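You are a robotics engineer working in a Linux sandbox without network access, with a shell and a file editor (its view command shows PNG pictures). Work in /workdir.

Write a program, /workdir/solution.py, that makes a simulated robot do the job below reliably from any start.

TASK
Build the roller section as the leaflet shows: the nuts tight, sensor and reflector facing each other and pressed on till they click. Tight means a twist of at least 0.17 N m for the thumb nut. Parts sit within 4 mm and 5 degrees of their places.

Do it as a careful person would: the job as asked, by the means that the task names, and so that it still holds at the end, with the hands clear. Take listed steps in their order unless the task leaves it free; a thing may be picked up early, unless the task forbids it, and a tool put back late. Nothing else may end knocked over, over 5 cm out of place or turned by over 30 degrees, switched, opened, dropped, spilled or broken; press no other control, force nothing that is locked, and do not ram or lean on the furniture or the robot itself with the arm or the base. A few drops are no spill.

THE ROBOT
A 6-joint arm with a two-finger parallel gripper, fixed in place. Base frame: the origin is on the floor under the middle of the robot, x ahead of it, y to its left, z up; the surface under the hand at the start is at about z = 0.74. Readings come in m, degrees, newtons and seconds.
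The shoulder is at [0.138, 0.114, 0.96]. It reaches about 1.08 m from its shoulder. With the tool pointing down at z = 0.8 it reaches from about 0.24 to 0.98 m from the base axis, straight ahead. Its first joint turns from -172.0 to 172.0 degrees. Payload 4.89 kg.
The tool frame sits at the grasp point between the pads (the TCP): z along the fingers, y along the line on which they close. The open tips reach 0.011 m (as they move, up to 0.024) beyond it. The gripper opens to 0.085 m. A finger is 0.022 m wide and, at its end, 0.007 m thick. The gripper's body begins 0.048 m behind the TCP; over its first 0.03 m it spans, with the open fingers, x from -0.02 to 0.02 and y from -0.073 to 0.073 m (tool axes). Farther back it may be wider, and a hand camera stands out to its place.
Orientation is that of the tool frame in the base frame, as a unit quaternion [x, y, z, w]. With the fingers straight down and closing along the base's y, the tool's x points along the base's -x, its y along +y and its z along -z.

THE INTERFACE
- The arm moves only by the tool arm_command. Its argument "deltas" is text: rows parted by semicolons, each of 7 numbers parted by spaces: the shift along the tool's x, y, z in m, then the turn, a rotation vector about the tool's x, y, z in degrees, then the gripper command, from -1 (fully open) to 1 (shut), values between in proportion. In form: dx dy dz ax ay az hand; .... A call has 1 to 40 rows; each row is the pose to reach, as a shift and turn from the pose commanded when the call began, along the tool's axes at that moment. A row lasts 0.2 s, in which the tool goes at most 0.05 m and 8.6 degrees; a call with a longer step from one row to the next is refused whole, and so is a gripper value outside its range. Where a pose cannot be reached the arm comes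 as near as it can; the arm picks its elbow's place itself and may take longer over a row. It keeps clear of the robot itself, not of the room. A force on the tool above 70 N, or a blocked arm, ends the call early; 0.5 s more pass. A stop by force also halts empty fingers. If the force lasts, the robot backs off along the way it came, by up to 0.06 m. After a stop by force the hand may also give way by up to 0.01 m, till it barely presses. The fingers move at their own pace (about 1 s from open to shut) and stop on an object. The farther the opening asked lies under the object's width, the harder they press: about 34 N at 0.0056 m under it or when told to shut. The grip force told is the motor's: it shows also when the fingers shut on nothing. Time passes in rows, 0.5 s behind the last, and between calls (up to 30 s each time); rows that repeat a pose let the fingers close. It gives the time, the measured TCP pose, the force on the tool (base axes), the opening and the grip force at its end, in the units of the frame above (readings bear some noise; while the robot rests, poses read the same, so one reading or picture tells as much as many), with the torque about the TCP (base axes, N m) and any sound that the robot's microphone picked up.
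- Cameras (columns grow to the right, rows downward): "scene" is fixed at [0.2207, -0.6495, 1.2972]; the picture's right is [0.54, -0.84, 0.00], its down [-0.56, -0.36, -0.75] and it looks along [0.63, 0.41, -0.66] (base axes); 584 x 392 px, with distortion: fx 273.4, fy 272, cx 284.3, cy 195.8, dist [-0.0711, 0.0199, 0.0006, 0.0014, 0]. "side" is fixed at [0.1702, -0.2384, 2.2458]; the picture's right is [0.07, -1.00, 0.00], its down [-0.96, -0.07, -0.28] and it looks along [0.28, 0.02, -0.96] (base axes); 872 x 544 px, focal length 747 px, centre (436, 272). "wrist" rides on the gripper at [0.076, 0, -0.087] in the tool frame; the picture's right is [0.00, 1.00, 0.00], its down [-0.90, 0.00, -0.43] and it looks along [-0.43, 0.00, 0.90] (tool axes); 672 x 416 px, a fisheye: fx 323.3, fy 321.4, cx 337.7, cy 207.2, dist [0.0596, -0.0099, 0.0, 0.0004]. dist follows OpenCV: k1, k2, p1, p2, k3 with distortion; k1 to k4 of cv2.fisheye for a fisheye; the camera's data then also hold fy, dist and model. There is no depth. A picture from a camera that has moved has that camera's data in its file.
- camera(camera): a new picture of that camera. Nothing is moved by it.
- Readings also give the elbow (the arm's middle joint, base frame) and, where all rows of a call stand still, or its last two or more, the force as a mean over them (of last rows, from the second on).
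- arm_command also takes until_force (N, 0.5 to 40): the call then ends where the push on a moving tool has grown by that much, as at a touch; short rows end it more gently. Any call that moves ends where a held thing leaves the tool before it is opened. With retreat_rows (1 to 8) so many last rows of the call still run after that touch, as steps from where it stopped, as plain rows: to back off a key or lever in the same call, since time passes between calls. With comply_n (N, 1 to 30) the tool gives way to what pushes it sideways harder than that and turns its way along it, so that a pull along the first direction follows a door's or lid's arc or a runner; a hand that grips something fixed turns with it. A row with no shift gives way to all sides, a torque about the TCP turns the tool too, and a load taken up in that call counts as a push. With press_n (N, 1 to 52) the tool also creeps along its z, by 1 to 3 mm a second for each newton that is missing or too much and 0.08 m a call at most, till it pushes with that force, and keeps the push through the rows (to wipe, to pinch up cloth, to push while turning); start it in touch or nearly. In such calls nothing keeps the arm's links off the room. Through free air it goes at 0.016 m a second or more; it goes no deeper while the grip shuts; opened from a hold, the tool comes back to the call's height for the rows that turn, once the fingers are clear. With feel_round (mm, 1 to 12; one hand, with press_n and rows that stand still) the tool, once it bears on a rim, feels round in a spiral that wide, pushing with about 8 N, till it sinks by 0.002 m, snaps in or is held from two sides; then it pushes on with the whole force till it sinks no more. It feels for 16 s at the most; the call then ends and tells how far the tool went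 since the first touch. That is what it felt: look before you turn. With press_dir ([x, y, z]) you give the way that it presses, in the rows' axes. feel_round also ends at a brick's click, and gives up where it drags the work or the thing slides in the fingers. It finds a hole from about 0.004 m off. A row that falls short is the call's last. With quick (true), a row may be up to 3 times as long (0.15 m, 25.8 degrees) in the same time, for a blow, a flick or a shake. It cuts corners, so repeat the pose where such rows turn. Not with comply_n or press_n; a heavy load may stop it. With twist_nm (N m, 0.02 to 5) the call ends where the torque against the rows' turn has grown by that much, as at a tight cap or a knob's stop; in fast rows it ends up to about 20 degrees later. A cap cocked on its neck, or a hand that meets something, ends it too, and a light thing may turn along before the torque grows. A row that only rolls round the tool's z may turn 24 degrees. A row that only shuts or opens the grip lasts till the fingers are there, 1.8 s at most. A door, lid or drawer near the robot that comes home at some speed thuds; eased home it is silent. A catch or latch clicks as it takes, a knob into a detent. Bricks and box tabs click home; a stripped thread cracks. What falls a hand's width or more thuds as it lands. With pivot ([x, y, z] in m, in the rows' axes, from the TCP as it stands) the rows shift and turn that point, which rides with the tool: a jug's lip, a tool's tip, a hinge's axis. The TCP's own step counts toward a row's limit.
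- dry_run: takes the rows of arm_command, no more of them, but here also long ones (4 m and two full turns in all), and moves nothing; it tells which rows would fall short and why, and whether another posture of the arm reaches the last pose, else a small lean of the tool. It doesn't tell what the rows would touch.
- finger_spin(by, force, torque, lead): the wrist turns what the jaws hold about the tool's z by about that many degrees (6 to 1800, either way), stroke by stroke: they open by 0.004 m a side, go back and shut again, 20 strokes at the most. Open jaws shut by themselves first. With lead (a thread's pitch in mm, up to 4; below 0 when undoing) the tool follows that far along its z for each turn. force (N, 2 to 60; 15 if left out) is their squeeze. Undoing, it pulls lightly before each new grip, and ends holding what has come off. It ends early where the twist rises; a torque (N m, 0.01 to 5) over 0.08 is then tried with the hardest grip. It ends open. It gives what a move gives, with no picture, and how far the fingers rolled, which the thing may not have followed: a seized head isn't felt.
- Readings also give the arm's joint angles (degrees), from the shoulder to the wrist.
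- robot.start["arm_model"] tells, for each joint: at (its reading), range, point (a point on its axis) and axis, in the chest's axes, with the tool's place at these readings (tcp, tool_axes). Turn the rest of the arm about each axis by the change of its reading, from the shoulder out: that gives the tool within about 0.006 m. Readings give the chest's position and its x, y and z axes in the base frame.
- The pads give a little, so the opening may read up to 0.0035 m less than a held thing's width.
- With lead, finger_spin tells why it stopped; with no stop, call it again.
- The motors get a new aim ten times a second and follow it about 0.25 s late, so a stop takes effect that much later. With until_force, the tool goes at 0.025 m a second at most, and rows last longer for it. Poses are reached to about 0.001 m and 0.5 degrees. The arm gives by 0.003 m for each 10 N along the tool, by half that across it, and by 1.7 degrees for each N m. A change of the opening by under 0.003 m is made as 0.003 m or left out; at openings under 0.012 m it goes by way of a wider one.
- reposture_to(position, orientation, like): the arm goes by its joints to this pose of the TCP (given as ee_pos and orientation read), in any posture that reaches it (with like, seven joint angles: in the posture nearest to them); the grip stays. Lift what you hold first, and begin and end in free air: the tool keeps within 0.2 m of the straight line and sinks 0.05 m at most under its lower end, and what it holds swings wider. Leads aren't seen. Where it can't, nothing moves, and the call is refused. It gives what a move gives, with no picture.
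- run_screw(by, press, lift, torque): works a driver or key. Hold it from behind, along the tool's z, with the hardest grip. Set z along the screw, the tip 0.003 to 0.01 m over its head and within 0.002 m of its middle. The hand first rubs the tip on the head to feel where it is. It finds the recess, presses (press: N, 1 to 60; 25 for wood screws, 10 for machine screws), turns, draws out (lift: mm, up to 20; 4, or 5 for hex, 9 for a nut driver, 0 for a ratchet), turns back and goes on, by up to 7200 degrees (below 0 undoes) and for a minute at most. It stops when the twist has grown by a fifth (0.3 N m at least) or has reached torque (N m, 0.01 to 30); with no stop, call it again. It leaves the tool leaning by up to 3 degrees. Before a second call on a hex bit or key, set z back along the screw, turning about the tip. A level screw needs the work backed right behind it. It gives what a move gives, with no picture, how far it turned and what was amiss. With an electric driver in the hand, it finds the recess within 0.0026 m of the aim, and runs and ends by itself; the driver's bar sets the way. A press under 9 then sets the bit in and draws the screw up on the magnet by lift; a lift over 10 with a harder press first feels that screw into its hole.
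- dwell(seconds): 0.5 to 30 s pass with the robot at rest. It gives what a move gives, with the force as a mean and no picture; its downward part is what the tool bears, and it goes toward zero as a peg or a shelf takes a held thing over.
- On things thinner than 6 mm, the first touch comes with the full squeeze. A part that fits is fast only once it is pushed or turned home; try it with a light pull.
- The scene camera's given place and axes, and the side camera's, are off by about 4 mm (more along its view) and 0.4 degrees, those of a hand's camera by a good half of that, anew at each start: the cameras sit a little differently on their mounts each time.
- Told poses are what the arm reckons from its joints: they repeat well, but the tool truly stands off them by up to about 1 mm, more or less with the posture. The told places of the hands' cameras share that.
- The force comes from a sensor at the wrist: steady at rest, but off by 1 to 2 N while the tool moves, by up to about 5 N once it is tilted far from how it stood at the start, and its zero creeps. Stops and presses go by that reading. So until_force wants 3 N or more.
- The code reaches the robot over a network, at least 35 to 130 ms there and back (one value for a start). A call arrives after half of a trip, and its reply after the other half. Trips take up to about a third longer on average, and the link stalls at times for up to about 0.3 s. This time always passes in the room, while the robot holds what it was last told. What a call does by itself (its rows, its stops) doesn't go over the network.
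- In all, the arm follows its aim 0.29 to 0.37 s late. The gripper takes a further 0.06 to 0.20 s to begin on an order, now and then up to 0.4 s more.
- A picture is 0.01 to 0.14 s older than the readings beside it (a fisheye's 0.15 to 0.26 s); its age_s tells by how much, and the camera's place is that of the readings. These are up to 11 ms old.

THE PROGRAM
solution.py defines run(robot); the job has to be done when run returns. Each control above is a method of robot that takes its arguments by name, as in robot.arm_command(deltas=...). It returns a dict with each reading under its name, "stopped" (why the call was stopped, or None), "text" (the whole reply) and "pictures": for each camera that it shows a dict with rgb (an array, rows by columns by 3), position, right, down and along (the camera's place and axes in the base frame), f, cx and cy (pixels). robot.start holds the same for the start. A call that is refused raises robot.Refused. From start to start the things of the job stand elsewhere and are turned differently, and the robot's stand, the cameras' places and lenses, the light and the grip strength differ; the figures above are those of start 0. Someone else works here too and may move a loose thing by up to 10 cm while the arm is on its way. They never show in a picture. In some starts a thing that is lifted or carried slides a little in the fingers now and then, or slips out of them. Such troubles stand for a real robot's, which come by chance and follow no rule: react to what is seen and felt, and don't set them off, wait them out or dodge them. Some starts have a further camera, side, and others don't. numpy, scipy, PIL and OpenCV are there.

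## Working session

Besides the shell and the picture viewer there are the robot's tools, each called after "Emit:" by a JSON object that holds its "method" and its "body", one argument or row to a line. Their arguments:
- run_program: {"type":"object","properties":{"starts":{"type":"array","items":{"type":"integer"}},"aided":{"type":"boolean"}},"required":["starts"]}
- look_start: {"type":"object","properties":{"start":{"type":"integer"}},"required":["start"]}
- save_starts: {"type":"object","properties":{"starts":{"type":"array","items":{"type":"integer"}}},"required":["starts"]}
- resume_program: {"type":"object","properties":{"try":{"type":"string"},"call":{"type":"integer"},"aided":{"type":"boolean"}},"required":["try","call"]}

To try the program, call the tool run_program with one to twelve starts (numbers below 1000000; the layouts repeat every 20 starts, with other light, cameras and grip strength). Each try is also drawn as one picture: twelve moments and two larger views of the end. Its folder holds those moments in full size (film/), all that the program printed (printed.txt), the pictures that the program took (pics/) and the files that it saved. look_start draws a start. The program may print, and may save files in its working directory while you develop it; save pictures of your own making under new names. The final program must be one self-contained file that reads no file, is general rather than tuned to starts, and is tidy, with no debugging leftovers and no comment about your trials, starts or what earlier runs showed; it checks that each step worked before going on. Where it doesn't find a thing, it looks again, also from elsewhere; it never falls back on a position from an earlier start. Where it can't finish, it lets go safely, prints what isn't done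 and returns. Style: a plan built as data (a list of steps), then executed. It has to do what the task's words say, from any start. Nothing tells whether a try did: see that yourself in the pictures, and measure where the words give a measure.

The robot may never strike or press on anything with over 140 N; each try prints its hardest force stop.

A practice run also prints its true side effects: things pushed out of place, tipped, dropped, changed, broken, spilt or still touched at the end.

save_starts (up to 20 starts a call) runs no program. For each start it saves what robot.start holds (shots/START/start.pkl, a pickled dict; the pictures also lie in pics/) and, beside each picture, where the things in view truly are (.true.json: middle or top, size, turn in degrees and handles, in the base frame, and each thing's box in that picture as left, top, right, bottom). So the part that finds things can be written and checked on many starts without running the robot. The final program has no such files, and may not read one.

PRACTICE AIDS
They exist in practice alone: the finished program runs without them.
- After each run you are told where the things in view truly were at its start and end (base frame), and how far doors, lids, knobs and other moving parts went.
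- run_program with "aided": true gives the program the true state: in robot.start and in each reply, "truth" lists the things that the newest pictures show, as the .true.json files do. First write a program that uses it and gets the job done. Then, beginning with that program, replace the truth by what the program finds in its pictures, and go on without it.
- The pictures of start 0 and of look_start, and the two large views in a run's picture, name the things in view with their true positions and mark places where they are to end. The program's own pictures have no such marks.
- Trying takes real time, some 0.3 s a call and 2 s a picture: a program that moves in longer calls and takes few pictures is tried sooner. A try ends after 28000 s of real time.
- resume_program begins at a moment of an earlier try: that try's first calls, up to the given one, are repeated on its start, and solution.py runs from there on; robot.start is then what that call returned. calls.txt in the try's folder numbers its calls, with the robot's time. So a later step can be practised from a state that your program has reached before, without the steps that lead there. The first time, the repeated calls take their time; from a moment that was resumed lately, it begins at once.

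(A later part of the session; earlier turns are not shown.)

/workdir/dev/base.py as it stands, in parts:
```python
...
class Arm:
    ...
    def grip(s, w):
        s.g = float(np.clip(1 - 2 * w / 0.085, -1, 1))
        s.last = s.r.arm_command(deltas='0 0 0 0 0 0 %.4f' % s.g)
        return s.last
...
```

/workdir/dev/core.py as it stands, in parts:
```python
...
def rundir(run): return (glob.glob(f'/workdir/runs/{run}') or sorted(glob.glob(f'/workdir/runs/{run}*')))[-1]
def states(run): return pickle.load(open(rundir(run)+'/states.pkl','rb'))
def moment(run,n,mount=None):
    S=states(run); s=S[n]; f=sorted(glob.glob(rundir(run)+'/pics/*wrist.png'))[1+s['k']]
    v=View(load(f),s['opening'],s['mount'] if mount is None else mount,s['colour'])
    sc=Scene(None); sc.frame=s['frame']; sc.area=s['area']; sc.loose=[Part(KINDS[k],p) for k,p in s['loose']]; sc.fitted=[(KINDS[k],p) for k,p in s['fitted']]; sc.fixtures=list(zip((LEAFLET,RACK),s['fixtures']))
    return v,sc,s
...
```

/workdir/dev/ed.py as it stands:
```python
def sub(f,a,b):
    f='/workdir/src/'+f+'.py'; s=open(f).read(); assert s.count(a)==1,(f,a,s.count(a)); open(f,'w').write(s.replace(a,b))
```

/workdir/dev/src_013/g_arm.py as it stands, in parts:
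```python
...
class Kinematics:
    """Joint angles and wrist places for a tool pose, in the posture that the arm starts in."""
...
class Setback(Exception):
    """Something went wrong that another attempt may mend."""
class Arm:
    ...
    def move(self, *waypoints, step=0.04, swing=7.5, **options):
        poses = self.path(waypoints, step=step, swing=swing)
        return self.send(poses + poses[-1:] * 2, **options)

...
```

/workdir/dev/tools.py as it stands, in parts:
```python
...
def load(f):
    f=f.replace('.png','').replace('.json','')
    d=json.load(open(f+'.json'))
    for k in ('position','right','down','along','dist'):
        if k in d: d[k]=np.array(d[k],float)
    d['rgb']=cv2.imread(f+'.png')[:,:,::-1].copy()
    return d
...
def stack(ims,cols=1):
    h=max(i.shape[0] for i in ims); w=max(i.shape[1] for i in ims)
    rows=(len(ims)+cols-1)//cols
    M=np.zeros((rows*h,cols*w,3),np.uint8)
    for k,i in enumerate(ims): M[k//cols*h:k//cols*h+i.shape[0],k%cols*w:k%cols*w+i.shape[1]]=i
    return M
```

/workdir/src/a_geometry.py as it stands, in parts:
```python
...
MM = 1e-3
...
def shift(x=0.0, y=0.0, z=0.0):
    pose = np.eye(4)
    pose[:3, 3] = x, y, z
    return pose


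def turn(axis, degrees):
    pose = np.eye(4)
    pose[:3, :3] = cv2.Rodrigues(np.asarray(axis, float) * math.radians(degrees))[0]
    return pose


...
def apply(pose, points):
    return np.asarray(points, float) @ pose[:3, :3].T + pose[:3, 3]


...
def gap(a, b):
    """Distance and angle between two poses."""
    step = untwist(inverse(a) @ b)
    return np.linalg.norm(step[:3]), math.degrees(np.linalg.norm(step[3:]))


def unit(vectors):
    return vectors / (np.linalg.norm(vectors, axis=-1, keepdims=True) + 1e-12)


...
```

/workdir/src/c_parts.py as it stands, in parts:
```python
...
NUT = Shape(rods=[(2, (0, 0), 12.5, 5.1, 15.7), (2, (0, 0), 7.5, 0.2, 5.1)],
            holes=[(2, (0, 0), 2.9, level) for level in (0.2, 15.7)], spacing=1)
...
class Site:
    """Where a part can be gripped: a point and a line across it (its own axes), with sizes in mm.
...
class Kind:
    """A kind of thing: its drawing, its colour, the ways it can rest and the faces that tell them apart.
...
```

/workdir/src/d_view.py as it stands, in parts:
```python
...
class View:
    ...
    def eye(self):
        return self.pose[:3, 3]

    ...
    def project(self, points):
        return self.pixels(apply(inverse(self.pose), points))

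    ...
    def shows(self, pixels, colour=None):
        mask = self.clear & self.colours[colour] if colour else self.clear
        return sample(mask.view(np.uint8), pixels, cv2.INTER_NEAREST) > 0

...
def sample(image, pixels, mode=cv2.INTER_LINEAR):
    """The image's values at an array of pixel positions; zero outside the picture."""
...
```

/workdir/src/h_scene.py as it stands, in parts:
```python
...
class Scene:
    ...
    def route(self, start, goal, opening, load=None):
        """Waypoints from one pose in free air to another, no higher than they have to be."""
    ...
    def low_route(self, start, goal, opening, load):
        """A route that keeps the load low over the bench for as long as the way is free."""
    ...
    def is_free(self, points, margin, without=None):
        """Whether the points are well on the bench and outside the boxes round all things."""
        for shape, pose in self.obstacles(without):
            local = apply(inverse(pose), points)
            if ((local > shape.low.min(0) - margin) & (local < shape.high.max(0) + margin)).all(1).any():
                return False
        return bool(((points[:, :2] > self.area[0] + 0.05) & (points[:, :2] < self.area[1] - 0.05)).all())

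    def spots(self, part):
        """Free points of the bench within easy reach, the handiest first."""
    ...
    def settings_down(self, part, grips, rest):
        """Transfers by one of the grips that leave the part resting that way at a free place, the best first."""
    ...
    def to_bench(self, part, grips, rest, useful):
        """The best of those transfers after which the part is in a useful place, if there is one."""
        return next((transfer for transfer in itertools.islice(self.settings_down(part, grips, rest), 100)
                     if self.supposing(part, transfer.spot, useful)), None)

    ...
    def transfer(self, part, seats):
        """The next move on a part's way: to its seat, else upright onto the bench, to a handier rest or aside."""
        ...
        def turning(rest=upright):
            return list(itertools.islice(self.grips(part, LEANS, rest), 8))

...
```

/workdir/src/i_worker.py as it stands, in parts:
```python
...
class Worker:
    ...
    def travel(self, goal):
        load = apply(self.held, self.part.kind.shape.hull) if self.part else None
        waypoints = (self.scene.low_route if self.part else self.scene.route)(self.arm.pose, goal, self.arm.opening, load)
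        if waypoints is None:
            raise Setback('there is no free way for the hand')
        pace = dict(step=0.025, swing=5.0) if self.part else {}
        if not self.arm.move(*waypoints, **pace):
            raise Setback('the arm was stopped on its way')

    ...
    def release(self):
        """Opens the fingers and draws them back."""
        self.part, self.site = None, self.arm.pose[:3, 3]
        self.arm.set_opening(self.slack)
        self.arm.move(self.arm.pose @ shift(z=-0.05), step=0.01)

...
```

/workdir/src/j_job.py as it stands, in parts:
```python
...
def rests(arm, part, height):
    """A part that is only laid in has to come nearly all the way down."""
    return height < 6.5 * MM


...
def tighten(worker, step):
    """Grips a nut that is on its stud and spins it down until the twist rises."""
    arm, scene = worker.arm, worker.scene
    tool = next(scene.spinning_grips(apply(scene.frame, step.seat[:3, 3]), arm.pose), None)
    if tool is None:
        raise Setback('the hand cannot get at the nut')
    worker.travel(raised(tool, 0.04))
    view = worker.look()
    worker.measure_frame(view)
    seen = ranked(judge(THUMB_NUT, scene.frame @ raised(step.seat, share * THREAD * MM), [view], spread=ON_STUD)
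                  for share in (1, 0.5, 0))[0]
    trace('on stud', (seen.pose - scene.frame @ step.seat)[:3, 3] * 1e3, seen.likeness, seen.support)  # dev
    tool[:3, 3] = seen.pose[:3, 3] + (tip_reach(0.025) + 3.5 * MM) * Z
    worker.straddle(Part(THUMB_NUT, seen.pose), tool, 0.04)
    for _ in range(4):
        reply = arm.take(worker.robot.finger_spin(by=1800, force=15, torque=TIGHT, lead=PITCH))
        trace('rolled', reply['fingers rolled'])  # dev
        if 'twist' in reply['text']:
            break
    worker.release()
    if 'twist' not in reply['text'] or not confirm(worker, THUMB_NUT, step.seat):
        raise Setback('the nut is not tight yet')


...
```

Emit:
{"method": "run_program", "body": {
  "starts": [0,2,9,13],
  "aided": true
}}

```text
start 0: the program ran to its end; ended at 931 s after 402 calls; force stops 0; side effects: none; picture: runs/021_start0/film.png
truly, at the start (base frame, m): roller frame middle [0.565, -0.156, 0.77], turned -92.0 degrees; steel roller middle [0.58, 0.264, 0.764], turned -90.0 degrees; steel roller middle [0.58, 0.114, 0.764], turned -90.0 degrees; steel roller middle [0.58, 0.066, 0.764], turned -90.0 degrees; brake roller middle [0.58, 0.214, 0.764], turned -90.0 degrees; steel roller middle [0.58, 0.164, 0.764], turned -90.0 degrees; side guide middle [0.577, -0.389, 0.755], turned 174.0 degrees; side guide middle [0.707, -0.493, 0.755], turned 171.0 degrees; thumb nut middle [0.567, -0.562, 0.748], turned -151.0 degrees; thumb nut middle [0.502, -0.625, 0.748], turned 27.0 degrees; thumb nut middle [0.776, -0.244, 0.748], turned -84.0 degrees; thumb nut middle [0.675, -0.616, 0.748], turned 6.0 degrees; beam sensor middle [0.833, -0.613, 0.754], turned 148.0 degrees; reflector middle [0.467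, -0.505, 0.751], turned -134.0 degrees
truly, at the end (base frame, m): roller frame middle [0.562, -0.154, 0.77], turned -92.0 degrees; steel roller middle [0.58, 0.264, 0.764], turned -90.0 degrees; steel roller middle [0.58, 0.114, 0.764], turned -90.0 degrees; steel roller middle [0.58, 0.066, 0.764], turned -90.0 degrees; brake roller middle [0.58, 0.214, 0.764], turned -90.0 degrees; steel roller middle [0.58, 0.164, 0.764], turned -90.0 degrees; side guide middle [0.577, -0.389, 0.755], turned 174.0 degrees; side guide middle [0.707, -0.493, 0.755], turned 171.0 degrees; thumb nut middle [0.466, -0.281, 0.807], turned -159.0 degrees; thumb nut middle [0.659, -0.027, 0.807], turned 47.0 degrees; thumb nut middle [0.473, -0.022, 0.807], turned -86.0 degrees; thumb nut middle [0.651, -0.287, 0.807], turned -27.0 degrees; beam sensor middle [0.833, -0.613, 0.754], turned 148.0 degrees; reflector middle [0.467, -0.505, 0.751], turned -134.0 degrees; leaflet middle [0.96, -0.163, 0.873], turned -103.0 degrees
thumb nut 1: DROPPED thumb nut
thumb nut 2: DROPPED thumb nut
thumb nut 3: DROPPED thumb nut
thumb nut 3: the thumb nut has been moved
thumb nut 4: DROPPED thumb nut

start 2: the program ran to its end; ended at 2193 s after 834 calls; force stops 0; side effects: none; picture: runs/021_start2/film.png
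truly, at the start (base frame, m): roller frame middle [0.712, -0.041, 0.77], turned -180.0 degrees; steel roller middle [0.68, 0.364, 0.764], turned -90.0 degrees; steel roller middle [0.68, 0.214, 0.764], turned -90.0 degrees; steel roller middle [0.68, 0.166, 0.764], turned -90.0 degrees; brake roller middle [0.68, 0.314, 0.764], turned -90.0 degrees; steel roller middle [0.68, 0.264, 0.764], turned -90.0 degrees; side guide middle [0.734, -0.215, 0.755], turned -2.0 degrees; side guide middle [0.771, -0.287, 0.755], turned 2.0 degrees; thumb nut middle [0.705, -0.522, 0.748], turned 41.0 degrees; thumb nut middle [0.609, -0.33, 0.748], turned 1.0 degrees; thumb nut middle [0.704, -0.402, 0.748], turned 130.0 degrees; thumb nut middle [0.856, -0.564, 0.748], turned -67.0 degrees; beam sensor middle [0.834, -0.436, 0.754], turned 103.0 degrees; reflector middle [0.623, -0.489, 0.751], turned 87.0 degrees
truly, at the end (base frame, m): roller frame middle [0.709, -0.04, 0.77], turned 180.0 degrees; steel roller middle [0.68, 0.364, 0.764], turned -90.0 degrees; steel roller middle [0.68, 0.214, 0.764], turned -90.0 degrees; steel roller middle [0.68, 0.166, 0.764], turned -90.0 degrees; brake roller middle [0.68, 0.314, 0.764], turned -90.0 degrees; steel roller middle [0.68, 0.264, 0.764], turned -90.0 degrees; side guide middle [0.734, -0.215, 0.755], turned -2.0 degrees; side guide middle [0.771, -0.287, 0.755], turned 2.0 degrees; thumb nut middle [0.579, -0.133, 0.807], turned 27.0 degrees; thumb nut middle [0.839, -0.133, 0.807], turned 92.0 degrees; thumb nut middle [0.84, 0.053, 0.807], turned 121.0 degrees; thumb nut middle [0.856, -0.564, 0.748], turned -67.0 degrees; beam sensor middle [0.834, -0.436, 0.754], turned 103.0 degrees; reflector middle [0.623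, -0.489, 0.751], turned 87.0 degrees
thumb nut 1: DROPPED thumb nut
thumb nut 1: the hand cannot get at the thumb nut
thumb nut 2: DROPPED thumb nut
thumb nut 2: the thumb nut cannot be gripped as it has to be
thumb nut 2: the thumb nut cannot be gripped as it has to be
thumb nut 2: the thumb nut cannot be gripped as it has to be
thumb nut 2: the thumb nut cannot be gripped as it has to be
GAVE UP thumb nut 2
thumb nut 3: DROPPED thumb nut
thumb nut 4: DROPPED thumb nut

start 9: the program ran to its end; ended at 946 s after 367 calls; force stops 0; side effects: none; picture: runs/021_start9/film.png
truly, at the start (base frame, m): roller frame middle [0.596, -0.039, 0.77], turned -175.0 degrees; steel roller middle [0.53, 0.364, 0.764], turned -90.0 degrees; steel roller middle [0.53, 0.214, 0.764], turned -90.0 degrees; steel roller middle [0.53, 0.166, 0.764], turned -90.0 degrees; brake roller middle [0.53, 0.314, 0.764], turned -90.0 degrees; steel roller middle [0.53, 0.264, 0.764], turned -90.0 degrees; side guide middle [0.544, -0.252, 0.755], turned 0.0 degrees; side guide middle [0.527, -0.303, 0.755], turned 2.0 degrees; thumb nut middle [0.498, -0.472, 0.748], turned -25.0 degrees; thumb nut middle [0.368, -0.155, 0.748], turned 156.0 degrees; thumb nut middle [0.395, -0.543, 0.748], turned 116.0 degrees; thumb nut middle [0.434, -0.417, 0.748], turned -33.0 degrees; beam sensor middle [0.534, -0.401, 0.754], turned 107.0 degrees; reflector middle [0.346, -0.418, 0.751], turned -40.0 degrees
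truly, at the end (base frame, m): roller frame middle [0.594, -0.039, 0.77], turned -175.0 degrees; steel roller middle [0.53, 0.364, 0.764], turned -90.0 degrees; steel roller middle [0.53, 0.214, 0.764], turned -90.0 degrees; steel roller middle [0.53, 0.166, 0.764], turned -90.0 degrees; brake roller middle [0.53, 0.314, 0.764], turned -90.0 degrees; steel roller middle [0.53, 0.264, 0.764], turned -90.0 degrees; side guide middle [0.544, -0.252, 0.755], turned 0.0 degrees; side guide middle [0.527, -0.303, 0.755], turned 2.0 degrees; thumb nut middle [0.731, -0.121, 0.807], turned -18.0 degrees; thumb nut middle [0.716, 0.064, 0.807], turned 153.0 degrees; thumb nut middle [0.472, -0.143, 0.807], turned -112.0 degrees; thumb nut middle [0.457, 0.043, 0.807], turned -110.0 degrees; beam sensor middle [0.534, -0.401, 0.754], turned 107.0 degrees; reflector middle [0.346, -0.418, 0.751], turned -40.0 degrees; leaflet middle [0.898, -0.077, 0.873], turned -84.0 degrees
thumb nut 1: DROPPED thumb nut
thumb nut 2: DROPPED thumb nut
thumb nut 3: DROPPED thumb nut
thumb nut 4: DROPPED thumb nut

start 13: the program ran to its end; ended at 1137 s after 451 calls; force stops 0; side effects: none; picture: runs/021_start13/film.png
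truly, at the start (base frame, m): roller frame middle [0.676, -0.093, 0.77], turned -80.0 degrees; steel roller middle [0.68, 0.314, 0.764], turned -90.0 degrees; steel roller middle [0.68, 0.164, 0.764], turned -90.0 degrees; steel roller middle [0.68, 0.116, 0.764], turned -90.0 degrees; brake roller middle [0.68, 0.264, 0.764], turned -90.0 degrees; steel roller middle [0.68, 0.214, 0.764], turned -90.0 degrees; side guide middle [0.643, -0.305, 0.755], turned -6.0 degrees; side guide middle [0.717, -0.392, 0.755], turned -3.0 degrees; thumb nut middle [0.657, -0.458, 0.748], turned -170.0 degrees; thumb nut middle [0.897, -0.508, 0.748], turned 30.0 degrees; thumb nut middle [0.846, -0.598, 0.748], turned 151.0 degrees; thumb nut middle [0.638, -0.552, 0.748], turned -117.0 degrees; beam sensor middle [0.573, -0.594, 0.754], turned -12.0 degrees; reflector middle [0.776, -0.494, 0.751], turned 15.0 degrees
truly, at the end (base frame, m): roller frame middle [0.675, -0.092, 0.77], turned -80.0 degrees; steel roller middle [0.68, 0.314, 0.764], turned -90.0 degrees; steel roller middle [0.68, 0.164, 0.764], turned -90.0 degrees; steel roller middle [0.68, 0.116, 0.764], turned -90.0 degrees; brake roller middle [0.68, 0.264, 0.764], turned -90.0 degrees; steel roller middle [0.68, 0.214, 0.764], turned -90.0 degrees; side guide middle [0.643, -0.305, 0.755], turned -6.0 degrees; side guide middle [0.717, -0.392, 0.755], turned -3.0 degrees; thumb nut middle [0.673, -0.415, 0.753], turned -145.0 degrees; thumb nut middle [0.606, -0.236, 0.807], turned -2.0 degrees; thumb nut middle [0.745, 0.052, 0.807], turned -37.0 degrees; thumb nut middle [0.561, 0.021, 0.807], turned -116.0 degrees; beam sensor middle [0.573, -0.594, 0.754], turned -12.0 degrees; reflector middle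 [0.776, -0.494, 0.751], turned 15.0 degrees; leaflet middle [1.0, -0.038, 0.873], turned -94.0 degrees
thumb nut 1: the thumb nut has been moved
thumb nut 1: DROPPED thumb nut
thumb nut 2: DROPPED thumb nut
thumb nut 3: DROPPED thumb nut
thumb nut 4: the hand cannot get at the thumb nut
thumb nut 4: the hand cannot get at the thumb nut
thumb nut 4: the hand cannot get at the thumb nut
thumb nut 4: the hand cannot get at the thumb nut
thumb nut 4: the hand cannot get at the thumb nut
GAVE UP thumb nut 4
```

```bash
cd /workdir && for r in 0 9; do echo == $r; grep -E "DROPPED thumb nut \[|SETBACK|sightings thumb| grip |put down|found" runs/021_start$r/trace.txt | grep -v "SETBACK DROPPED" | cut -c1-150; done
```

```text
== 0
 21 sightings thumb nut (([0.675 -0.6157 0.7478] 1 0.98 0.83 0.82) ([0.7757 -0.2436 0.7477] 1 0.98 0.82 0.77) ([0.5672 -0.5614 0.7477] 1 0.98 0.78 0.7
 23 grip thumb nut 0.000267 0 0.025 [0.7765 -0.243 0.7662]
 32 DROPPED thumb nut [0.7287 -0.2083 0.8263] 0
 58 sightings thumb nut (([0.7763 -0.1762 0.7481] -1 0.97 0.71 0.71) ([0.774 -0.1758 0.7525] -0 0.8 0.3 0.29))
 60 grip thumb nut 60 0 0.025 [0.7765 -0.1909 0.7635]
 71 put down [0.2253 0.2417 -0.344]
 75 grip thumb nut 60 0 0.025 [0.775 -0.2005 0.7635]
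 86 put down [-0.0733 0.3206 1.485]
 90 grip thumb nut 0.0008 0 0.025 [0.775 -0.1815 0.7662]
113 grip thumb nut 0.000287 0 0.025 [0.5675 -0.5607 0.7662]
121 DROPPED thumb nut [0.5284 -0.4488 0.8061] 0
147 sightings thumb nut (([0.5511 -0.5086 0.7481] 1 0.98 0.7 0.66) ([0.5545 -0.5085 0.7525] 0 0.82 0.32 0.26))
149 grip thumb nut 0.000501 0 0.025 [0.5515 -0.5086 0.7665]
180 grip thumb nut 0.000605 0 0.025 [0.6752 -0.6154 0.7662]
188 DROPPED thumb nut [0.6738 -0.5561 0.8058] 0
214 sightings thumb nut (([0.6348 -0.5949 0.748] -1 0.99 0.72 0.68) ([0.6365 -0.594 0.7525] 0 0.83 0.33 0.29))
216 grip thumb nut 0.000779 0 0.025 [0.6346 -0.5946 0.7659]
224 SETBACK the thumb nut has been moved
252 sightings thumb nut (([0.5839 -0.6692 0.7481] -1 0.99 0.72 0.68) ([0.5858 -0.6683 0.7525] -0 0.84 0.32 0.28))
254 grip thumb nut 0.000376 0 0.025 [0.5031 -0.6247 0.7662]
295 grip thumb nut 0.000726 0 0.025 [0.5837 -0.6689 0.7659]
306 DROPPED thumb nut [0.5348 -0.6007 0.7955] 0
332 sightings thumb nut (([0.5512 -0.6087 0.748] -1 0.99 0.72 0.69) ([0.5529 -0.6076 0.7525] -0 0.82 0.3 0.28))
334 grip thumb nut 0.00161 0 0.025 [0.5514 -0.6087 0.7659]
344 put down [0.0466 -0.222 0.5082]
348 grip thumb nut 30 0 0.025 [0.5945 -0.5494 0.7682]
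365 put down [-0.2954 -0.0428 -0.764]
369 grip thumb nut 53 0 0.025 [0.576 -0.5544 0.7652]
379 put down [0.1196 0.0202 1.052]
383 grip thumb nut 0.000358 0 0.025 [0.5661 -0.5691 0.7662]
== 9
 21 sightings thumb nut (([0.4348 -0.4164 0.7477] 1 0.95 0.85 0.88) ([0.3681 -0.1542 0.7478] 1 0.95 0.79 0.78) ([0.396 -0.543 0.7477] 1 0.95 0.78 0.77
 23 grip thumb nut 15 0 0.025 [0.366 -0.1579 0.768]
 33 DROPPED thumb nut [0.4247 -0.2077 0.808] 0
 71 sightings thumb nut (([0.3914 -0.1735 0.7479] 1 0.99 0.74 0.73) ([0.3879 -0.1735 0.7525] -0 0.81 0.3 0.25))
 73 grip thumb nut 0.00102 0 0.025 [0.3914 -0.1735 0.7664]
 95 grip thumb nut 0.00129 0 0.025 [0.4345 -0.4162 0.7662]
103 DROPPED thumb nut [0.4249 -0.3295 0.8291] 0
129 sightings thumb nut (([0.4663 -0.3476 0.7482] -1 0.98 0.66 0.65) ([0.4679 -0.3467 0.7525] -0 0.81 0.32 0.3))
131 grip thumb nut 0.00152 0 0.025 [0.4663 -0.3479 0.7659]
142 put down [0.3303 0.2087 0.1135]
146 grip thumb nut 30 0 0.025 [0.5844 -0.4706 0.7682]
156 put down [-0.4422 -0.0653 -0.9031]
162 grip thumb nut 0.00111 0 0.025 [0.5743 -0.4644 0.7689]
172 put down [0.0141 -0.0983 -0.0017]
176 grip thumb nut 60 0 0.025 [0.5936 -0.4607 0.7634]
186 put down [-0.17 0.27 1.51]
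190 grip thumb nut 0.000859 0 0.025 [0.5761 -0.4694 0.7662]
212 grip thumb nut 0.00116 0 0.025 [0.4982 -0.472 0.7662]
220 DROPPED thumb nut [0.5359 -0.4143 0.8059] 0
258 sightings thumb nut (([0.5034 -0.4631 0.748] 1 1 0.77 0.77) ([0.5001 -0.4631 0.7524] 0 0.81 0.3 0.25))
260 grip thumb nut 0.00131 0 0.025 [0.5035 -0.463 0.7664]
279 grip thumb nut 0.00138 0 0.025 [0.3957 -0.5427 0.7662]
290 DROPPED thumb nut [0.429 -0.3716 0.8069] 0
316 sightings thumb nut (([0.3798 -0.4608 0.7481] -1 1 0.68 0.66) ([0.3818 -0.4599 0.7525] -0 0.84 0.28 0.26))
318 grip thumb nut 60 0 0.025 [0.3798 -0.4749 0.7635]
328 put down [0.4735 -0.0476 -0.0826]
332 grip thumb nut 60 0 0.025 [0.4767 -0.5177 0.7635]
343 put down [0.0925 -0.8515 1.29]
347 grip thumb nut 0.00162 0 0.025 [0.4852 -0.5017 0.7662]
```

```bash
cd /workdir && for r in 2 13; do echo == $r; grep -E "DROPPED thumb nut \[|SETBACK|sightings thumb| grip |put down|found" runs/021_start$r/trace.txt | grep -v "SETBACK DROPPED" | cut -c1-150 | head -42; done
```

```text
== 2
 21 sightings thumb nut (([0.856 -0.5633 0.7477] 1 0.97 0.82 0.83) ([0.7055 -0.5217 0.7478] 1 0.98 0.77 0.73) ([0.7044 -0.4016 0.7478] 1 0.98 0.77 0.7
 23 grip thumb nut 0.000539 0 0.025 [0.6093 -0.329 0.7662]
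 48 DROPPED thumb nut [0.6768 -0.2167 0.8322] 0
 92 sightings thumb nut (([0.6344 -0.2416 0.748] -1 0.9 0.63 0.63) ([0.6306 -0.2409 0.7525] 0 0.73 0.26 0.25))
 94 grip thumb nut 0.00139 0 0.025 [0.6341 -0.2411 0.7659]
106 put down [0.6719 -0.4437 -0.016]
108 SETBACK the hand cannot get at the thumb nut
138 grip thumb nut 0.000237 0 0.025 [0.7045 -0.4011 0.7662]
158 grip thumb nut 0.000505 0 0.025 [0.7055 -0.5214 0.7662]
166 DROPPED thumb nut [0.6708 -0.3606 0.807] 0
210 sightings thumb nut (([0.6896 -0.4181 0.7478] 1 0.99 0.71 0.69) ([0.6862 -0.4181 0.7524] -0 0.81 0.26 0.22))
212 grip thumb nut 0.000515 0 0.025 [0.6337 -0.354 0.7659]
227 put down [-0.2288 -0.0482 0.3694]
231 grip thumb nut 0.000913 0 0.025 [0.7222 -0.3523 0.7659]
241 put down [0.4696 -0.1391 0.1712]
245 grip thumb nut 0.000471 0 0.025 [0.6328 -0.3527 0.7659]
255 put down [-0.4177 0.1107 0.1474]
259 grip thumb nut 0.000941 0 0.025 [0.7218 -0.3524 0.7659]
277 put down [0.65 -0.0079 -0.2759]
281 grip thumb nut 0.000313 0 0.025 [0.6326 -0.3527 0.7659]
296 put down [0.3314 0.0966 0.6457]
300 grip thumb nut 0.000819 0 0.025 [0.7225 -0.3524 0.7659]
310 put down [0.1365 -0.5778 0.3009]
312 SETBACK the thumb nut cannot be gripped as it has to be
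336 grip thumb nut 0.000804 0 0.025 [0.632 -0.3529 0.7659]
348 put down [0.3665 0.16 0.5365]
352 grip thumb nut 0.000944 0 0.025 [0.723 -0.3524 0.7659]
364 put down [0.2606 -0.5698 0.7783]
368 grip thumb nut 0.000421 0 0.025 [0.6329 -0.3529 0.7659]
382 put down [-0.2329 -0.0611 -0.1155]
386 grip thumb nut 0.000393 0 0.025 [0.7218 -0.3526 0.7659]
400 put down [1.242 -0.2175 1.13]
404 grip thumb nut 0.000955 0 0.025 [0.6335 -0.3524 0.7659]
415 put down [-0.2564 -0.178 -0.303]
419 grip thumb nut 0.000807 0 0.025 [0.7212 -0.3529 0.7659]
430 put down [-0.2287 -0.5453 0.4039]
432 SETBACK the thumb nut cannot be gripped as it has to be
474 grip thumb nut 0.000261 0 0.025 [0.6325 -0.3526 0.7659]
484 put down [-0.2206 0.2198 0.3352]
488 grip thumb nut 0.000624 0 0.025 [0.722 -0.3524 0.7659]
505 put down [0.0277 -0.2235 0.2348]
509 grip thumb nut 0.000628 0 0.025 [0.6328 -0.3526 0.7659]
== 13
 21 sightings thumb nut (([0.8464 -0.5972 0.7477] 1 0.97 0.8 0.78) ([0.6386 -0.5514 0.7477] 1 0.98 0.76 0.72) ([0.8976 -0.5072 0.7478] 1 0.97 0.73 0.6
 23 grip thumb nut 0.000533 0 0.025 [0.6588 -0.4574 0.7662]
 29 SETBACK the thumb nut has been moved
 69 sightings thumb nut (([0.6739 -0.5344 0.7479] 1 0.93 0.66 0.62) ([0.6708 -0.5328 0.7525] -0 0.78 0.25 0.22))
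 71 grip thumb nut 0.000532 0 0.025 [0.6742 -0.5344 0.7663]
 79 DROPPED thumb nut [0.6388 -0.4136 0.8292] 0
105 sightings thumb nut (([0.6733 -0.4137 0.7527] 0 0.71 0.47 0.46) ([0.676 -0.4175 0.7534] 0 0.7 0.47 0.46))
107 grip thumb nut 0.000595 0 0.025 [0.6392 -0.551 0.7662]
136 grip thumb nut 30 0 0.025 [0.8946 -0.5 0.7682]
146 DROPPED thumb nut [0.7993 -0.4965 0.8075] 0
172 sightings thumb nut (([0.8636 -0.507 0.7478] 1 0.99 0.66 0.62) ([0.8596 -0.5064 0.7524] 0 0.85 0.26 0.23))
178 sightings thumb nut (([0.6733 -0.4138 0.7527] 0 0.7 0.49 0.49) ([0.6759 -0.4174 0.7537] 0 0.69 0.5 0.48))
180 grip thumb nut 15 0 0.025 [0.8617 -0.5034 0.7679]
190 put down [0.23 0.14 4.3]
194 found [2.98 -4.74 -0.01] [-0 -0 1] 0.965 0.761
196 grip thumb nut 0.000605 0 0.025 [0.638 -0.5024 0.7662]
238 grip thumb nut 30 0 0.025 [0.8405 -0.5927 0.7682]
249 DROPPED thumb nut [0.6487 -0.5031 0.8091] 0
275 sightings thumb nut (([0.6979 -0.5799 0.748] -1 0.95 0.62 0.6) ([0.6995 -0.5791 0.7525] 0 0.79 0.29 0.27))
281 sightings thumb nut (([0.6756 -0.4163 0.7478] -1 0.79 0.28 0.27) ([0.673 -0.4139 0.7525] -0 0.69 0.32 0.31))
287 sightings thumb nut (([0.6733 -0.4139 0.7526] 0 0.7 0.49 0.47) ([0.6749 -0.4166 0.7478] 1 0.78 0.32 0.25))
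289 grip thumb nut 0.00168 0 0.025 [0.6981 -0.5798 0.7659]
301 put down [-0.3033 -0.5618 0.9195]
305 grip thumb nut 30 0 0.025 [0.6341 -0.5065 0.7682]
316 put down [0.0129 -0.2185 -0.966]
320 grip thumb nut 53 0 0.025 [0.5908 -0.46 0.7652]
330 put down [0.4072 -0.0206 0.7033]
334 grip thumb nut 0.000191 0 0.025 [0.6049 -0.4686 0.7662]
349 SETBACK the hand cannot get at the thumb nut
377 sightings thumb nut (([0.7519 0.2894 0.7666] 1 0.85 0.33 0.32) ([0.7433 0.2897 0.7721] 0.5 0.69 0.39 0.36))
383 sightings thumb nut (([0.6733 -0.4137 0.7527] 0 0.71 0.48 0.45) ([0.6819 -0.4036 0.7758] 0.3 0.76 0.35 0.24))
383 SETBACK the hand cannot get at the thumb nut
403 SETBACK the hand cannot get at the thumb nut
429 SETBACK the hand cannot get at the thumb nut
449 SETBACK the hand cannot get at the thumb nut
```

```bash
cd /workdir/dev && export OMP_NUM_THREADS=1 && python3 - <<'E'
from ed import sub
sub('c_parts',"""THUMB_NUT = Kind('thumb nut', NUT, 'dark', (np.eye(4), turn(X, 90), turn(X, 180)), 15.0, (0,),
                 sites=tuple(Site((0, 0, 10), turn(Z, yaw)[:3, 0], 25, depth, 8 * (7.5 - depth))
                             for yaw in range(0, 180, 15) for depth in (7.5, 5.5, 3)))""",
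"""NUT_SITES = (*(Site((0, 0, 10), turn(Z, yaw)[:3, 0], 25, depth, 8 * (7.5 - depth))
               for yaw in range(0, 180, 15) for depth in (7.5, 5.5, 3)), Site((0, 0, 8), Z, 15.5, 7.5, 30))
THUMB_NUT = Kind('thumb nut', NUT, 'dark', (np.eye(4), turn(X, 90), turn(X, 180)), 15.0, (0,), sites=NUT_SITES)""")
sub('h_scene',"""    def spots(self, part):
        \"\"\"Free points of the bench within easy reach, the handiest first.\"\"\"""","""    def spots(self, part, room):
        \"\"\"Points of the bench within easy reach that have that much room round them, the handiest first.\"\"\"""")
sub('h_scene',"self.is_free(points[i:i + 1], 0.05, part))","self.is_free(points[i:i + 1], room, part))")
sub('h_scene',"def settings_down(self, part, grips, rest):","def settings_down(self, part, grips, rest, room=0.05):")
sub('h_scene',"itertools.islice(self.spots(part), 60","itertools.islice(self.spots(part, room), 60")
sub('h_scene',"""        actual = part.middle
        return transfer or self.to_bench(part, turning(rests[0]), rests[0],
                                         lambda: np.linalg.norm(part.middle - actual) > 0.08)
""","""        asides = (aside for room in (0.2, 0.15, 0.1) for aside in self.settings_down(part, turning(rests[0]), rests[0], room)
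                  if gap(aside.spot, part.pose)[0] > 0.08)
        return transfer or next(asides, None)
""")
E
cat > t_tr.py <<'E'
from core import *
import time
for a in sys.argv[1:]:
    run,n=a.split(':'); v,sc,s=moment(run,min(k for k in states(run) if k>=int(n))); sc.kinematics=Kinematics(pickle.load(open(rundir(run)+'/start.pkl','rb')))
    for p in [p for p in sc.loose if p.kind is THUMB_NUT and p.pose[2,2]<.9]:
        seats=[shift(.13,.093,.059)@turn(Z,a) for a in range(0,360,30)]; print(a,p.middle)
        for _ in range(6):
            t0=time.time(); t=sc.transfer(p,seats)
            if t is None: print('FAIL'); break
            if t.seat is not None: print('seat'); break
            p.pose=t.spot; print('  ->',p.middle,p.pose[2,2],t.grip.width,t.grip.cost,'%.1fs'%(time.time()-t0))
E
timeout 280 python3 -u t_tr.py 021_start2:212 021_start13:400
```

```text
021_start2:212 [ 0.6325 -0.3525  0.7478]
  -> [0.5725 0.5475 0.7478] -1.0 0.025 0.0 5.7s
  -> [0.6325 0.4875 0.7525] 6.123233995736766e-17 0.025 51.0 5.5s
  -> [0.6325 0.4575 0.7478] 1.0 0.025 62.5 0.3s
seat
021_start13:400 [ 0.6733 -0.4137  0.7527]
FAIL
```

```bash
cd /workdir/dev && python3 - <<'E'
from ed import sub
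sub('h_scene',"""        asides = (aside for room in (0.2, 0.15, 0.1) for aside in self.settings_down(part, turning(rests[0]), rests[0], room)
                  if gap(aside.spot, part.pose)[0] > 0.08)
        return transfer or next(asides, None)
""","""        for room in (0.13, 0.08):
            transfer = transfer or next((aside for aside in self.settings_down(part, turning(rests[0]), rests[0], room)
                                         if gap(aside.spot, part.pose)[0] > 0.08), None)
        return transfer
""")
E
cat leaf2.py; cat t_leaf.py | head -30
```

```text
import cv2,numpy as np
from tools import *
ims=[]
for st in range(20):
    im=cv2.imread(f'/workdir/shots/{st}/pics/000_side.png'); h=cv2.cvtColor(im,cv2.COLOR_BGR2HSV)
    m=((h[...,1]<75)&(h[...,2]>0.72*np.percentile(h[:260,:,2],99))).astype(np.uint8); m[290:]=0
    m=cv2.morphologyEx(m,cv2.MORPH_OPEN,np.ones((3,3)))
    n,l,s,c=cv2.connectedComponentsWithStats(m)
    ok=[i for i in range(1,n) if 130<s[i,2]<300 and 90<s[i,3]<260]
    if not ok: print(st,'none'); ims.append(cv2.resize(im,(380,300))); continue
    i=max(ok,key=lambda i:s[i,4]); x,y,w,hh=s[i,:4]
    o=cv2.resize(im[y+hh//3:y+hh,x:x+w],(380,260),interpolation=cv2.INTER_CUBIC); cv2.putText(o,str(st),(3,20),0,0.7,(255,0,255),2); ims.append(o)
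cv2.imwrite('/workdir/v/a.png',stack(ims,4))
from core import *
from t_find import views_of
A=np.array([[.385,-.84],[1.17,.55]])
for st in map(int,sys.argv[1:]):
    vs=views_of(st)
    L=find_leaflet(vs,A,.74); print(st,'leaf',['%.2f %.2f'%(s.likeness,s.support) for s in L[:4]],L[0].pose[:2,3], find_bench(vs,.74).ravel())
    if st==29:
        print([p[:2,3] for n,_,p in truth(st) if n=='thumb nut']); print([ (s.pose[:2,3],round(s.merit,2)) for s in find(THUMB_NUT,vs,A,.74,9)[:8]])
```

```bash
cd /workdir/dev && export OMP_NUM_THREADS=1 && cat > t_sheet.py <<'E'
from core import *
ims=[]
for run in sys.argv[1:]:
    S=states(run); ns=sorted(S); L=S[ns[-1]]['fixtures'][0]; m=S[ns[-1]]['mount']
    u,v=np.meshgrid(np.linspace(-210,210,640),np.linspace(1,0,450))
    P=apply(L,np.dstack([u,-96+136*v,265*v]).reshape(-1,3)*MM).reshape(450,640,3)
    acc=np.zeros((450,640,3)); best=np.zeros((450,640))
    nrm=L[:3,:3]@unit(np.array([0,-265,136.]))
    for n in ns:
        vw=moment(run,n,m)[0]; px=vw.project(P); d=vw.eye-P
        w=vw.shows(px)*np.maximum(unit(d)@nrm,0)/ (d**2).sum(2)
        if S[n]['part']: continue
        im=sample(vw.rgb,px,cv2.INTER_CUBIC); k=w>best*1.3; acc[k]=im[k]; best[k]=w[k]
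    o=np.uint8(acc[:,:,::-1]).copy(); cv2.putText(o,run,(3,20),0,0.7,(255,0,255),2); ims.append(o)
cv2.imwrite('/workdir/v/a.png',stack(ims,3))
E
timeout 500 python3 t_sheet.py 013_start4 017_start6 017_start7 013_start8 013_start18 017_start10
```

```text
(no output)
```

View /workdir/v/a.png

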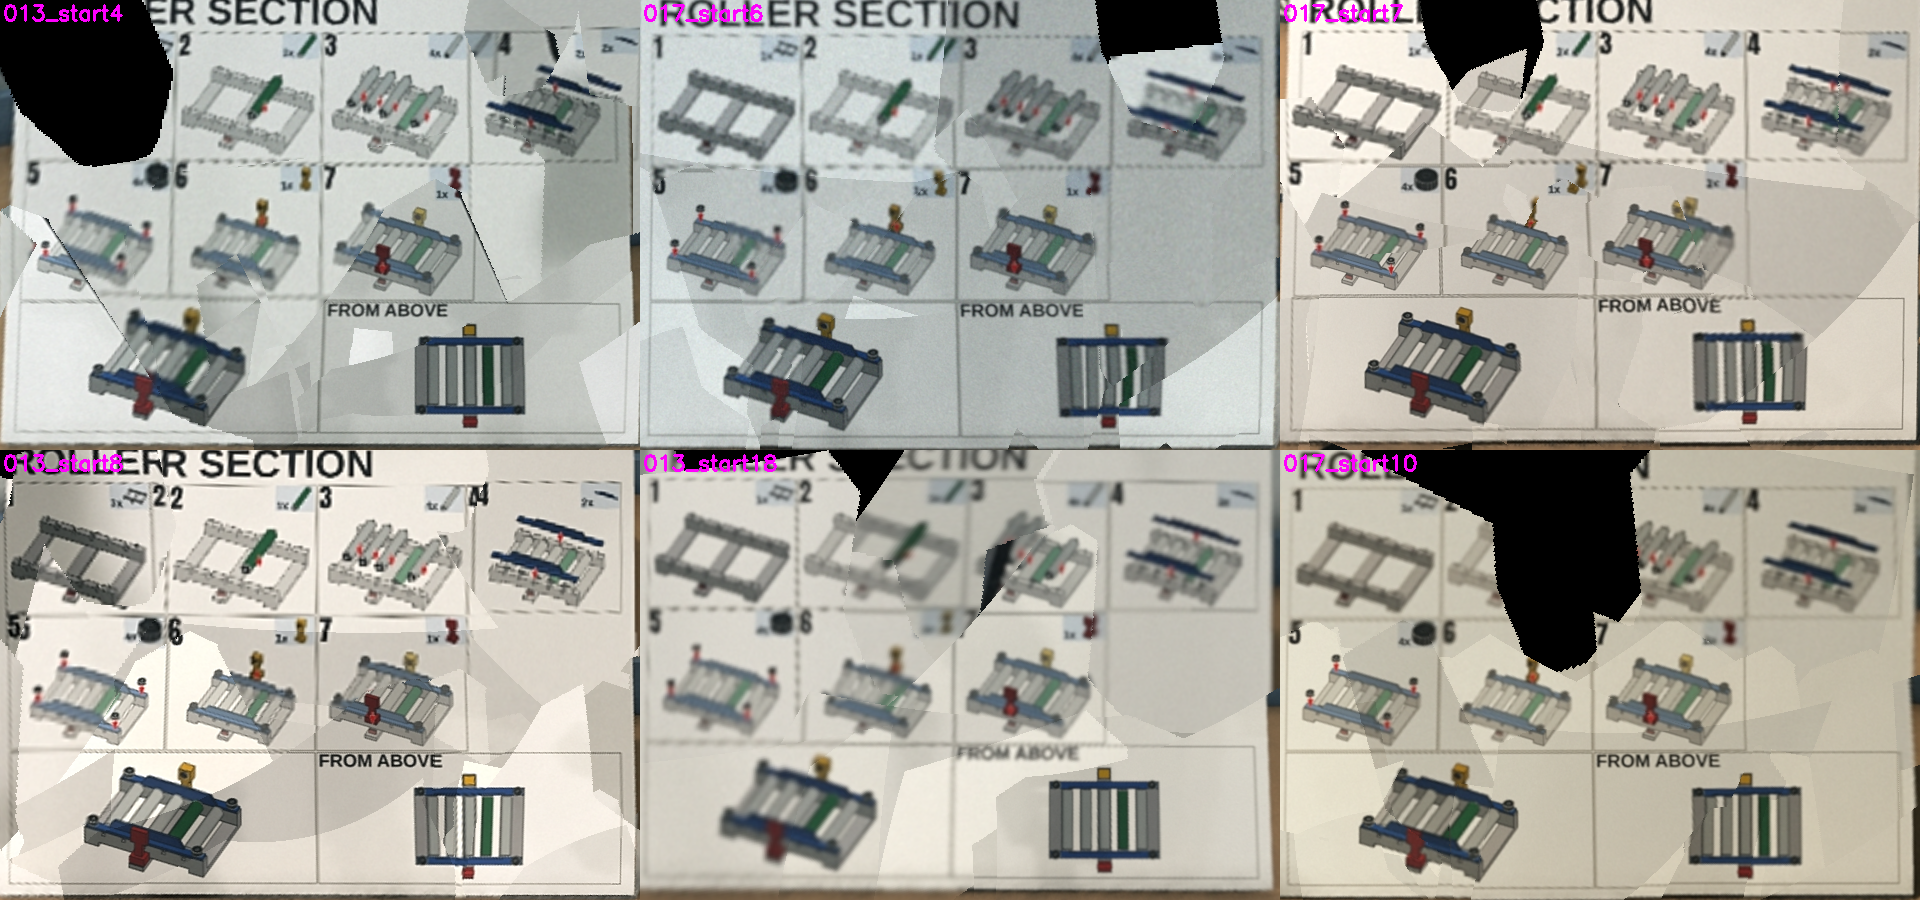

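```bash
cd /workdir && python3 - <<'E'
import pickle
for run in ('017_start3','017_start6'):
  L=pickle.load(open(f'runs/{run}/log.pkl','rb'))
  k=0
  for n,name,kw,r in L:
    if name=='finger_spin':
        print(run,n,{a:b for a,b in r.items() if a in('stopped','fingers rolled','heard','ft_torque','ee_pos')}); k+=1
        if k==2: print(r['text'])
E
grep -o "[a-z ]*thumb nut[^;]*;" runs/017_start3/printed.txt | head -3; awk 'length>120{print FILENAME": "FNR": "length}' <(cat src/*.py | grep -v "# dev$")
```

```text
017_start3 196 {'stopped': None, 'ee_pos': [0.583, -0.0258, 0.8237], 'ft_torque': [0.02, 0.05, 0.03], 'fingers rolled': 1050.0}
017_start3 197 {'stopped': None, 'ee_pos': [0.5834, -0.0259, 0.8223], 'ft_torque': [0.02, 0.14, 0.01], 'fingers rolled': 900.0}
time_s: 511.5
ee_pos: [0.5834, -0.0259, 0.8223]
orientation: [0.997, 0.078, -0.007, -0.008]
contact_force: [0.7, -0.3, 0.2]
mean force: [0.58, -0.34, 0.19]
ft_torque: [0.02, 0.14, 0.01]
opening: 0.0376
grasp_force: 0.0
joint angles: [-17.9, 20.5, 0.0, 117.6, 137.0, 89.4, 153.2]
elbow: [0.2039, -0.0391, 1.3579]
chest position: [0.0001, -0.0001, 0.9601]
chest axes: [[1.0, 0.0, 0.0], [0.0, 1.0, 0.0], [0.0, 0.0, 1.0]]
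fingers rolled: 900.0
strokes: 6
017_start3 198 {'stopped': 'the twist at the wrist rose to the torque asked for', 'ee_pos': [0.5836, -0.0258, 0.8224], 'ft_torque': [0.04, 0.01, 0.01], 'fingers rolled': 228.0}
017_start3 239 {'stopped': None, 'ee_pos': [0.6267, -0.2811, 0.8266], 'ft_torque': [0.09, 0.15, 0.02], 'fingers rolled': 1050.0}
017_start3 240 {'stopped': None, 'ee_pos': [0.6262, -0.2816, 0.8247], 'ft_torque': [0.18, 0.13, -0.01], 'fingers rolled': 900.0}
017_start3 241 {'stopped': 'the twist at the wrist rose to the torque asked for', 'ee_pos': [0.627, -0.2814, 0.8257], 'ft_torque': [0.13, 0.07, 0.01], 'fingers rolled': 254.0}
017_start3 280 {'stopped': None, 'ee_pos': [0.7661, 0.006, 0.8252], 'ft_torque': [0.11, 0.12, 0.01], 'fingers rolled': 1060.0}
017_start3 281 {'stopped': None, 'ee_pos': [0.7663, 0.0062, 0.8228], 'ft_torque': [0.19, 0.16, 0.03], 'fingers rolled': 900.0}
017_start3 282 {'stopped': 'the twist at the wrist rose to the torque asked for', 'ee_pos': [0.7656, 0.0065, 0.8229], 'ft_torque': [0.04, 0.18, 0.02], 'fingers rolled': 203.0}
017_start3 319 {'stopped': None, 'ee_pos': [0.8101, -0.25, 0.8252], 'ft_torque': [0.16, 0.13, 0.02], 'fingers rolled': 1040.0}
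017_start3 320 {'stopped': None, 'ee_pos': [0.8103, -0.2502, 0.8227], 'ft_torque': [0.12, 0.14, 0.02], 'fingers rolled': 900.0}
017_start3 321 {'stopped': 'the twist at the wrist rose to the torque asked for', 'ee_pos': [0.8099, -0.2499, 0.8212], 'ft_torque': [0.15, 0.2, 0.03], 'fingers rolled': 254.0}
017_start6 167 {'stopped': None, 'ee_pos': [0.7216, -0.123, 0.8233], 'ft_torque': [-0.01, -0.02, 0.02], 'fingers rolled': 1050.0}
017_start6 168 {'stopped': None, 'ee_pos': [0.7225, -0.1233, 0.8214], 'ft_torque': [0.09, 0.07, 0.01], 'fingers rolled': 900.0}
time_s: 516.2
ee_pos: [0.7225, -0.1233, 0.8214]
orientation: [0.999, 0.039, -0.002, 0.002]
contact_force: [0.3, -0.6, 0.7]
mean force: [0.39, -0.44, 0.74]
ft_torque: [0.09, 0.07, 0.01]
opening: 0.0372
grasp_force: 0.1
joint angles: [-21.9, 36.2, 0.0, 91.5, 127.6, 90.4, 153.6]
elbow: [0.2949, -0.0871, 1.3031]
chest position: [0.0, -0.0001, 0.96]
chest axes: [[1.0, 0.0, 0.0], [0.0, 1.0, 0.0], [0.0, 0.0, 1.0]]
fingers rolled: 900.0
strokes: 6
017_start6 169 {'stopped': 'the twist at the wrist rose to the torque asked for', 'ee_pos': [0.7222, -0.1233, 0.821], 'ft_torque': [0.02, 0.0, 0.02], 'fingers rolled': 277.0}
017_start6 228 {'stopped': None, 'ee_pos': [0.4625, -0.0746, 0.8245], 'ft_torque': [0.0, 0.09, 0.03], 'fingers rolled': 1050.0}
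017_start6 229 {'stopped': None, 'ee_pos': [0.4625, -0.0744, 0.8219], 'ft_torque': [0.09, -0.07, 0.04], 'fingers rolled': 910.0}
017_start6 230 {'stopped': 'the twist at the wrist rose to the torque asked for', 'ee_pos': [0.4627, -0.0745, 0.8214], 'ft_torque': [0.15, 0.04, 0.03], 'fingers rolled': 277.0}
017_start6 293 {'stopped': None, 'ee_pos': [0.6849, -0.3044, 0.8236], 'ft_torque': [0.11, 0.01, 0.05], 'fingers rolled': 1050.0}
017_start6 294 {'stopped': None, 'ee_pos': [0.6845, -0.304, 0.8221], 'ft_torque': [0.1, 0.07, 0.04], 'fingers rolled': 900.0}
017_start6 295 {'stopped': 'the twist at the wrist rose to the torque asked for', 'ee_pos': [0.685, -0.3045, 0.8215], 'ft_torque': [0.14, 0.1, 0.02], 'fingers rolled': 278.0}
017_start6 330 {'stopped': None, 'ee_pos': [0.4288, -0.2574, 0.8258], 'ft_torque': [0.07, 0.09, 0.0], 'fingers rolled': 1050.0}
017_start6 331 {'stopped': None, 'ee_pos': [0.4293, -0.2575, 0.8252], 'ft_torque': [0.09, 0.14, 0.0], 'fingers rolled': 900.0}
017_start6 332 {'stopped': 'the twist at the wrist rose to the torque asked for', 'ee_pos': [0.4288, -0.2574, 0.825], 'ft_torque': [0.16, 0.04, 0.02], 'fingers rolled': 278.0}
/dev/fd/63: 1239: 122
```

```bash
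cd /workdir && dev/st 017 020 021 | grep -E "seated|touch|between"; cat src/*.py | grep -v "# dev$" | awk 'length>120'
```

```text
between reflector   21 -0.57/0.065/0.49 -0.56/0.03/1.6 -0.3/-0.056/0.6 0.0095/0.15/0.51 0.97/0.99/1 0.55/0.7/0.85 0.48/0.65/0.85
between roller      51 -0.55/-0.051/0.29 -2.9/0.068/9.2 -0.22/0/0.25 0.0015/0.063/4.8 0.46/0.94/1 0.41/0.74/0.83 0.39/0.69/0.77
between sensor      23 -0.58/-0.042/0.99 -0.54/0.023/0.42 -0.16/0.061/0.33 0.028/0.19/0.73 0.88/0.98/1 0.48/0.62/0.75 0.3/0.55/0.75
between side guide  20 -0.46/0.043/0.22 -2.2/0.056/0.54 -0.0027/0.045/0.13 0.0043/0.042/1.1 0/0.99/1 0.006/0.83/0.86 4.4e-10/0.71/0.83
between thumb nut  146 -1.8/0.074/5.2 -3.2/0.06/1.5 -0.027/0.033/0.21 1.9e-05/0.00075/1 0/0.94/0.99 0.053/0.63/0.77 0.038/0.58/0.76
seated  reflector    7 -0.34/0.25/0.41 -0.5/-0.34/-0.08 -0.71/0.38/1.1 -16/-9.4/-4.9 -4.5/-1.9/0.74 -9.3/1.2/17 0.99/0.99/1 0.68/0.72/0.8 0.64/0.7/0.8
seated  roller      43 -2.2/-0.05/2.7 -1.3/-0.13/0.63 -0.72/0.51/3.1 -27/1.6/12 0/0/0 -4.4/0.49/21 0.087/0.9/1 0.13/0.79/0.86 0.076/0.69/0.83
seated  sensor       8 -0.06/0.07/0.33 -0.26/0.6/1.1 -1.2/-0.79/0.01 -9.2/1.7/5.8 -3.2/-0.29/1.2 -5/8.6/15 0.97/0.98/0.99 0.54/0.58/0.69 0.44/0.53/0.66
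seated  side guide  15 -0.89/0.15/1.1 -0.72/0.06/0.68 -0.48/0.57/2.5 -7.8/6.2/10 -23/-1.8/5 -5/-2.1/2 0.95/0.98/0.99 0.56/0.74/0.81 0.56/0.69/0.79
seated  thumb nut   57 -0.51/-0.08/0.49 -1.9/-0.0067/0.52 -1.5/-0.14/0.62 -13/-4.9/1.8 -6.6/-1.1/6.2 0/0/0 0.66/0.84/0.98 0.62/0.73/0.8 0.55/0.72/0.81
touch   reflector    7 -0.76/0.13/0.41 -0.44/0.16/0.65 1.1/2/4.3
touch   roller      36 -0.45/0.12/0.62 -0.7/-0.061/0.69 -1.2/0.39/1.6
touch   sensor       8 -0.36/0.16/0.57 -0.2/-0.041/0.51 0.47/0.89/12
touch   side guide  16 -0.36/0.091/0.69 -0.62/-0.026/0.55 -1.5/-0.23/7.8
touch   thumb nut   44 -0.84/-0.073/0.58 -0.52/0.029/0.63 -1.7/-0.62/3.8
        waypoints = (self.scene.low_route if self.part else self.scene.route)(self.arm.pose, goal, self.arm.opening, load)
```

```bash
cd /workdir/dev && python3 - <<'E'
from ed import sub
sub('i_worker',"""        load = apply(self.held, self.part.kind.shape.hull) if self.part else None
        waypoints = (self.scene.low_route if self.part else self.scene.route)(self.arm.pose, goal, self.arm.opening, load)
        if waypoints is None:
            raise Setback('there is no free way for the hand')
        pace = dict(step=0.025, swing=5.0) if self.part else {}
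        if not self.arm.move(*waypoints, **pace):
""","""        arm, scene = self.arm, self.scene
        if self.part:
            load = apply(self.held, self.part.kind.shape.hull)
            waypoints, pace = scene.low_route(arm.pose, goal, arm.opening, load), dict(step=0.025, swing=5.0)
        else:
            waypoints, pace = scene.route(arm.pose, goal, arm.opening), {}
        if waypoints is None:
            raise Setback('there is no free way for the hand')
        if not arm.move(*waypoints, **pace):
""")
sub('j_job',"""        if 'twist' in reply['text']:
            break
    worker.release()
    if 'twist' not in reply['text'] or not confirm""","""        tight = 'rose to the torque' in str(reply['stopped'])
        if reply['stopped']:
            break
    worker.release()
    if not tight or not confirm""")
E
cd .. && dev/mk
```

```text
(no output)
```

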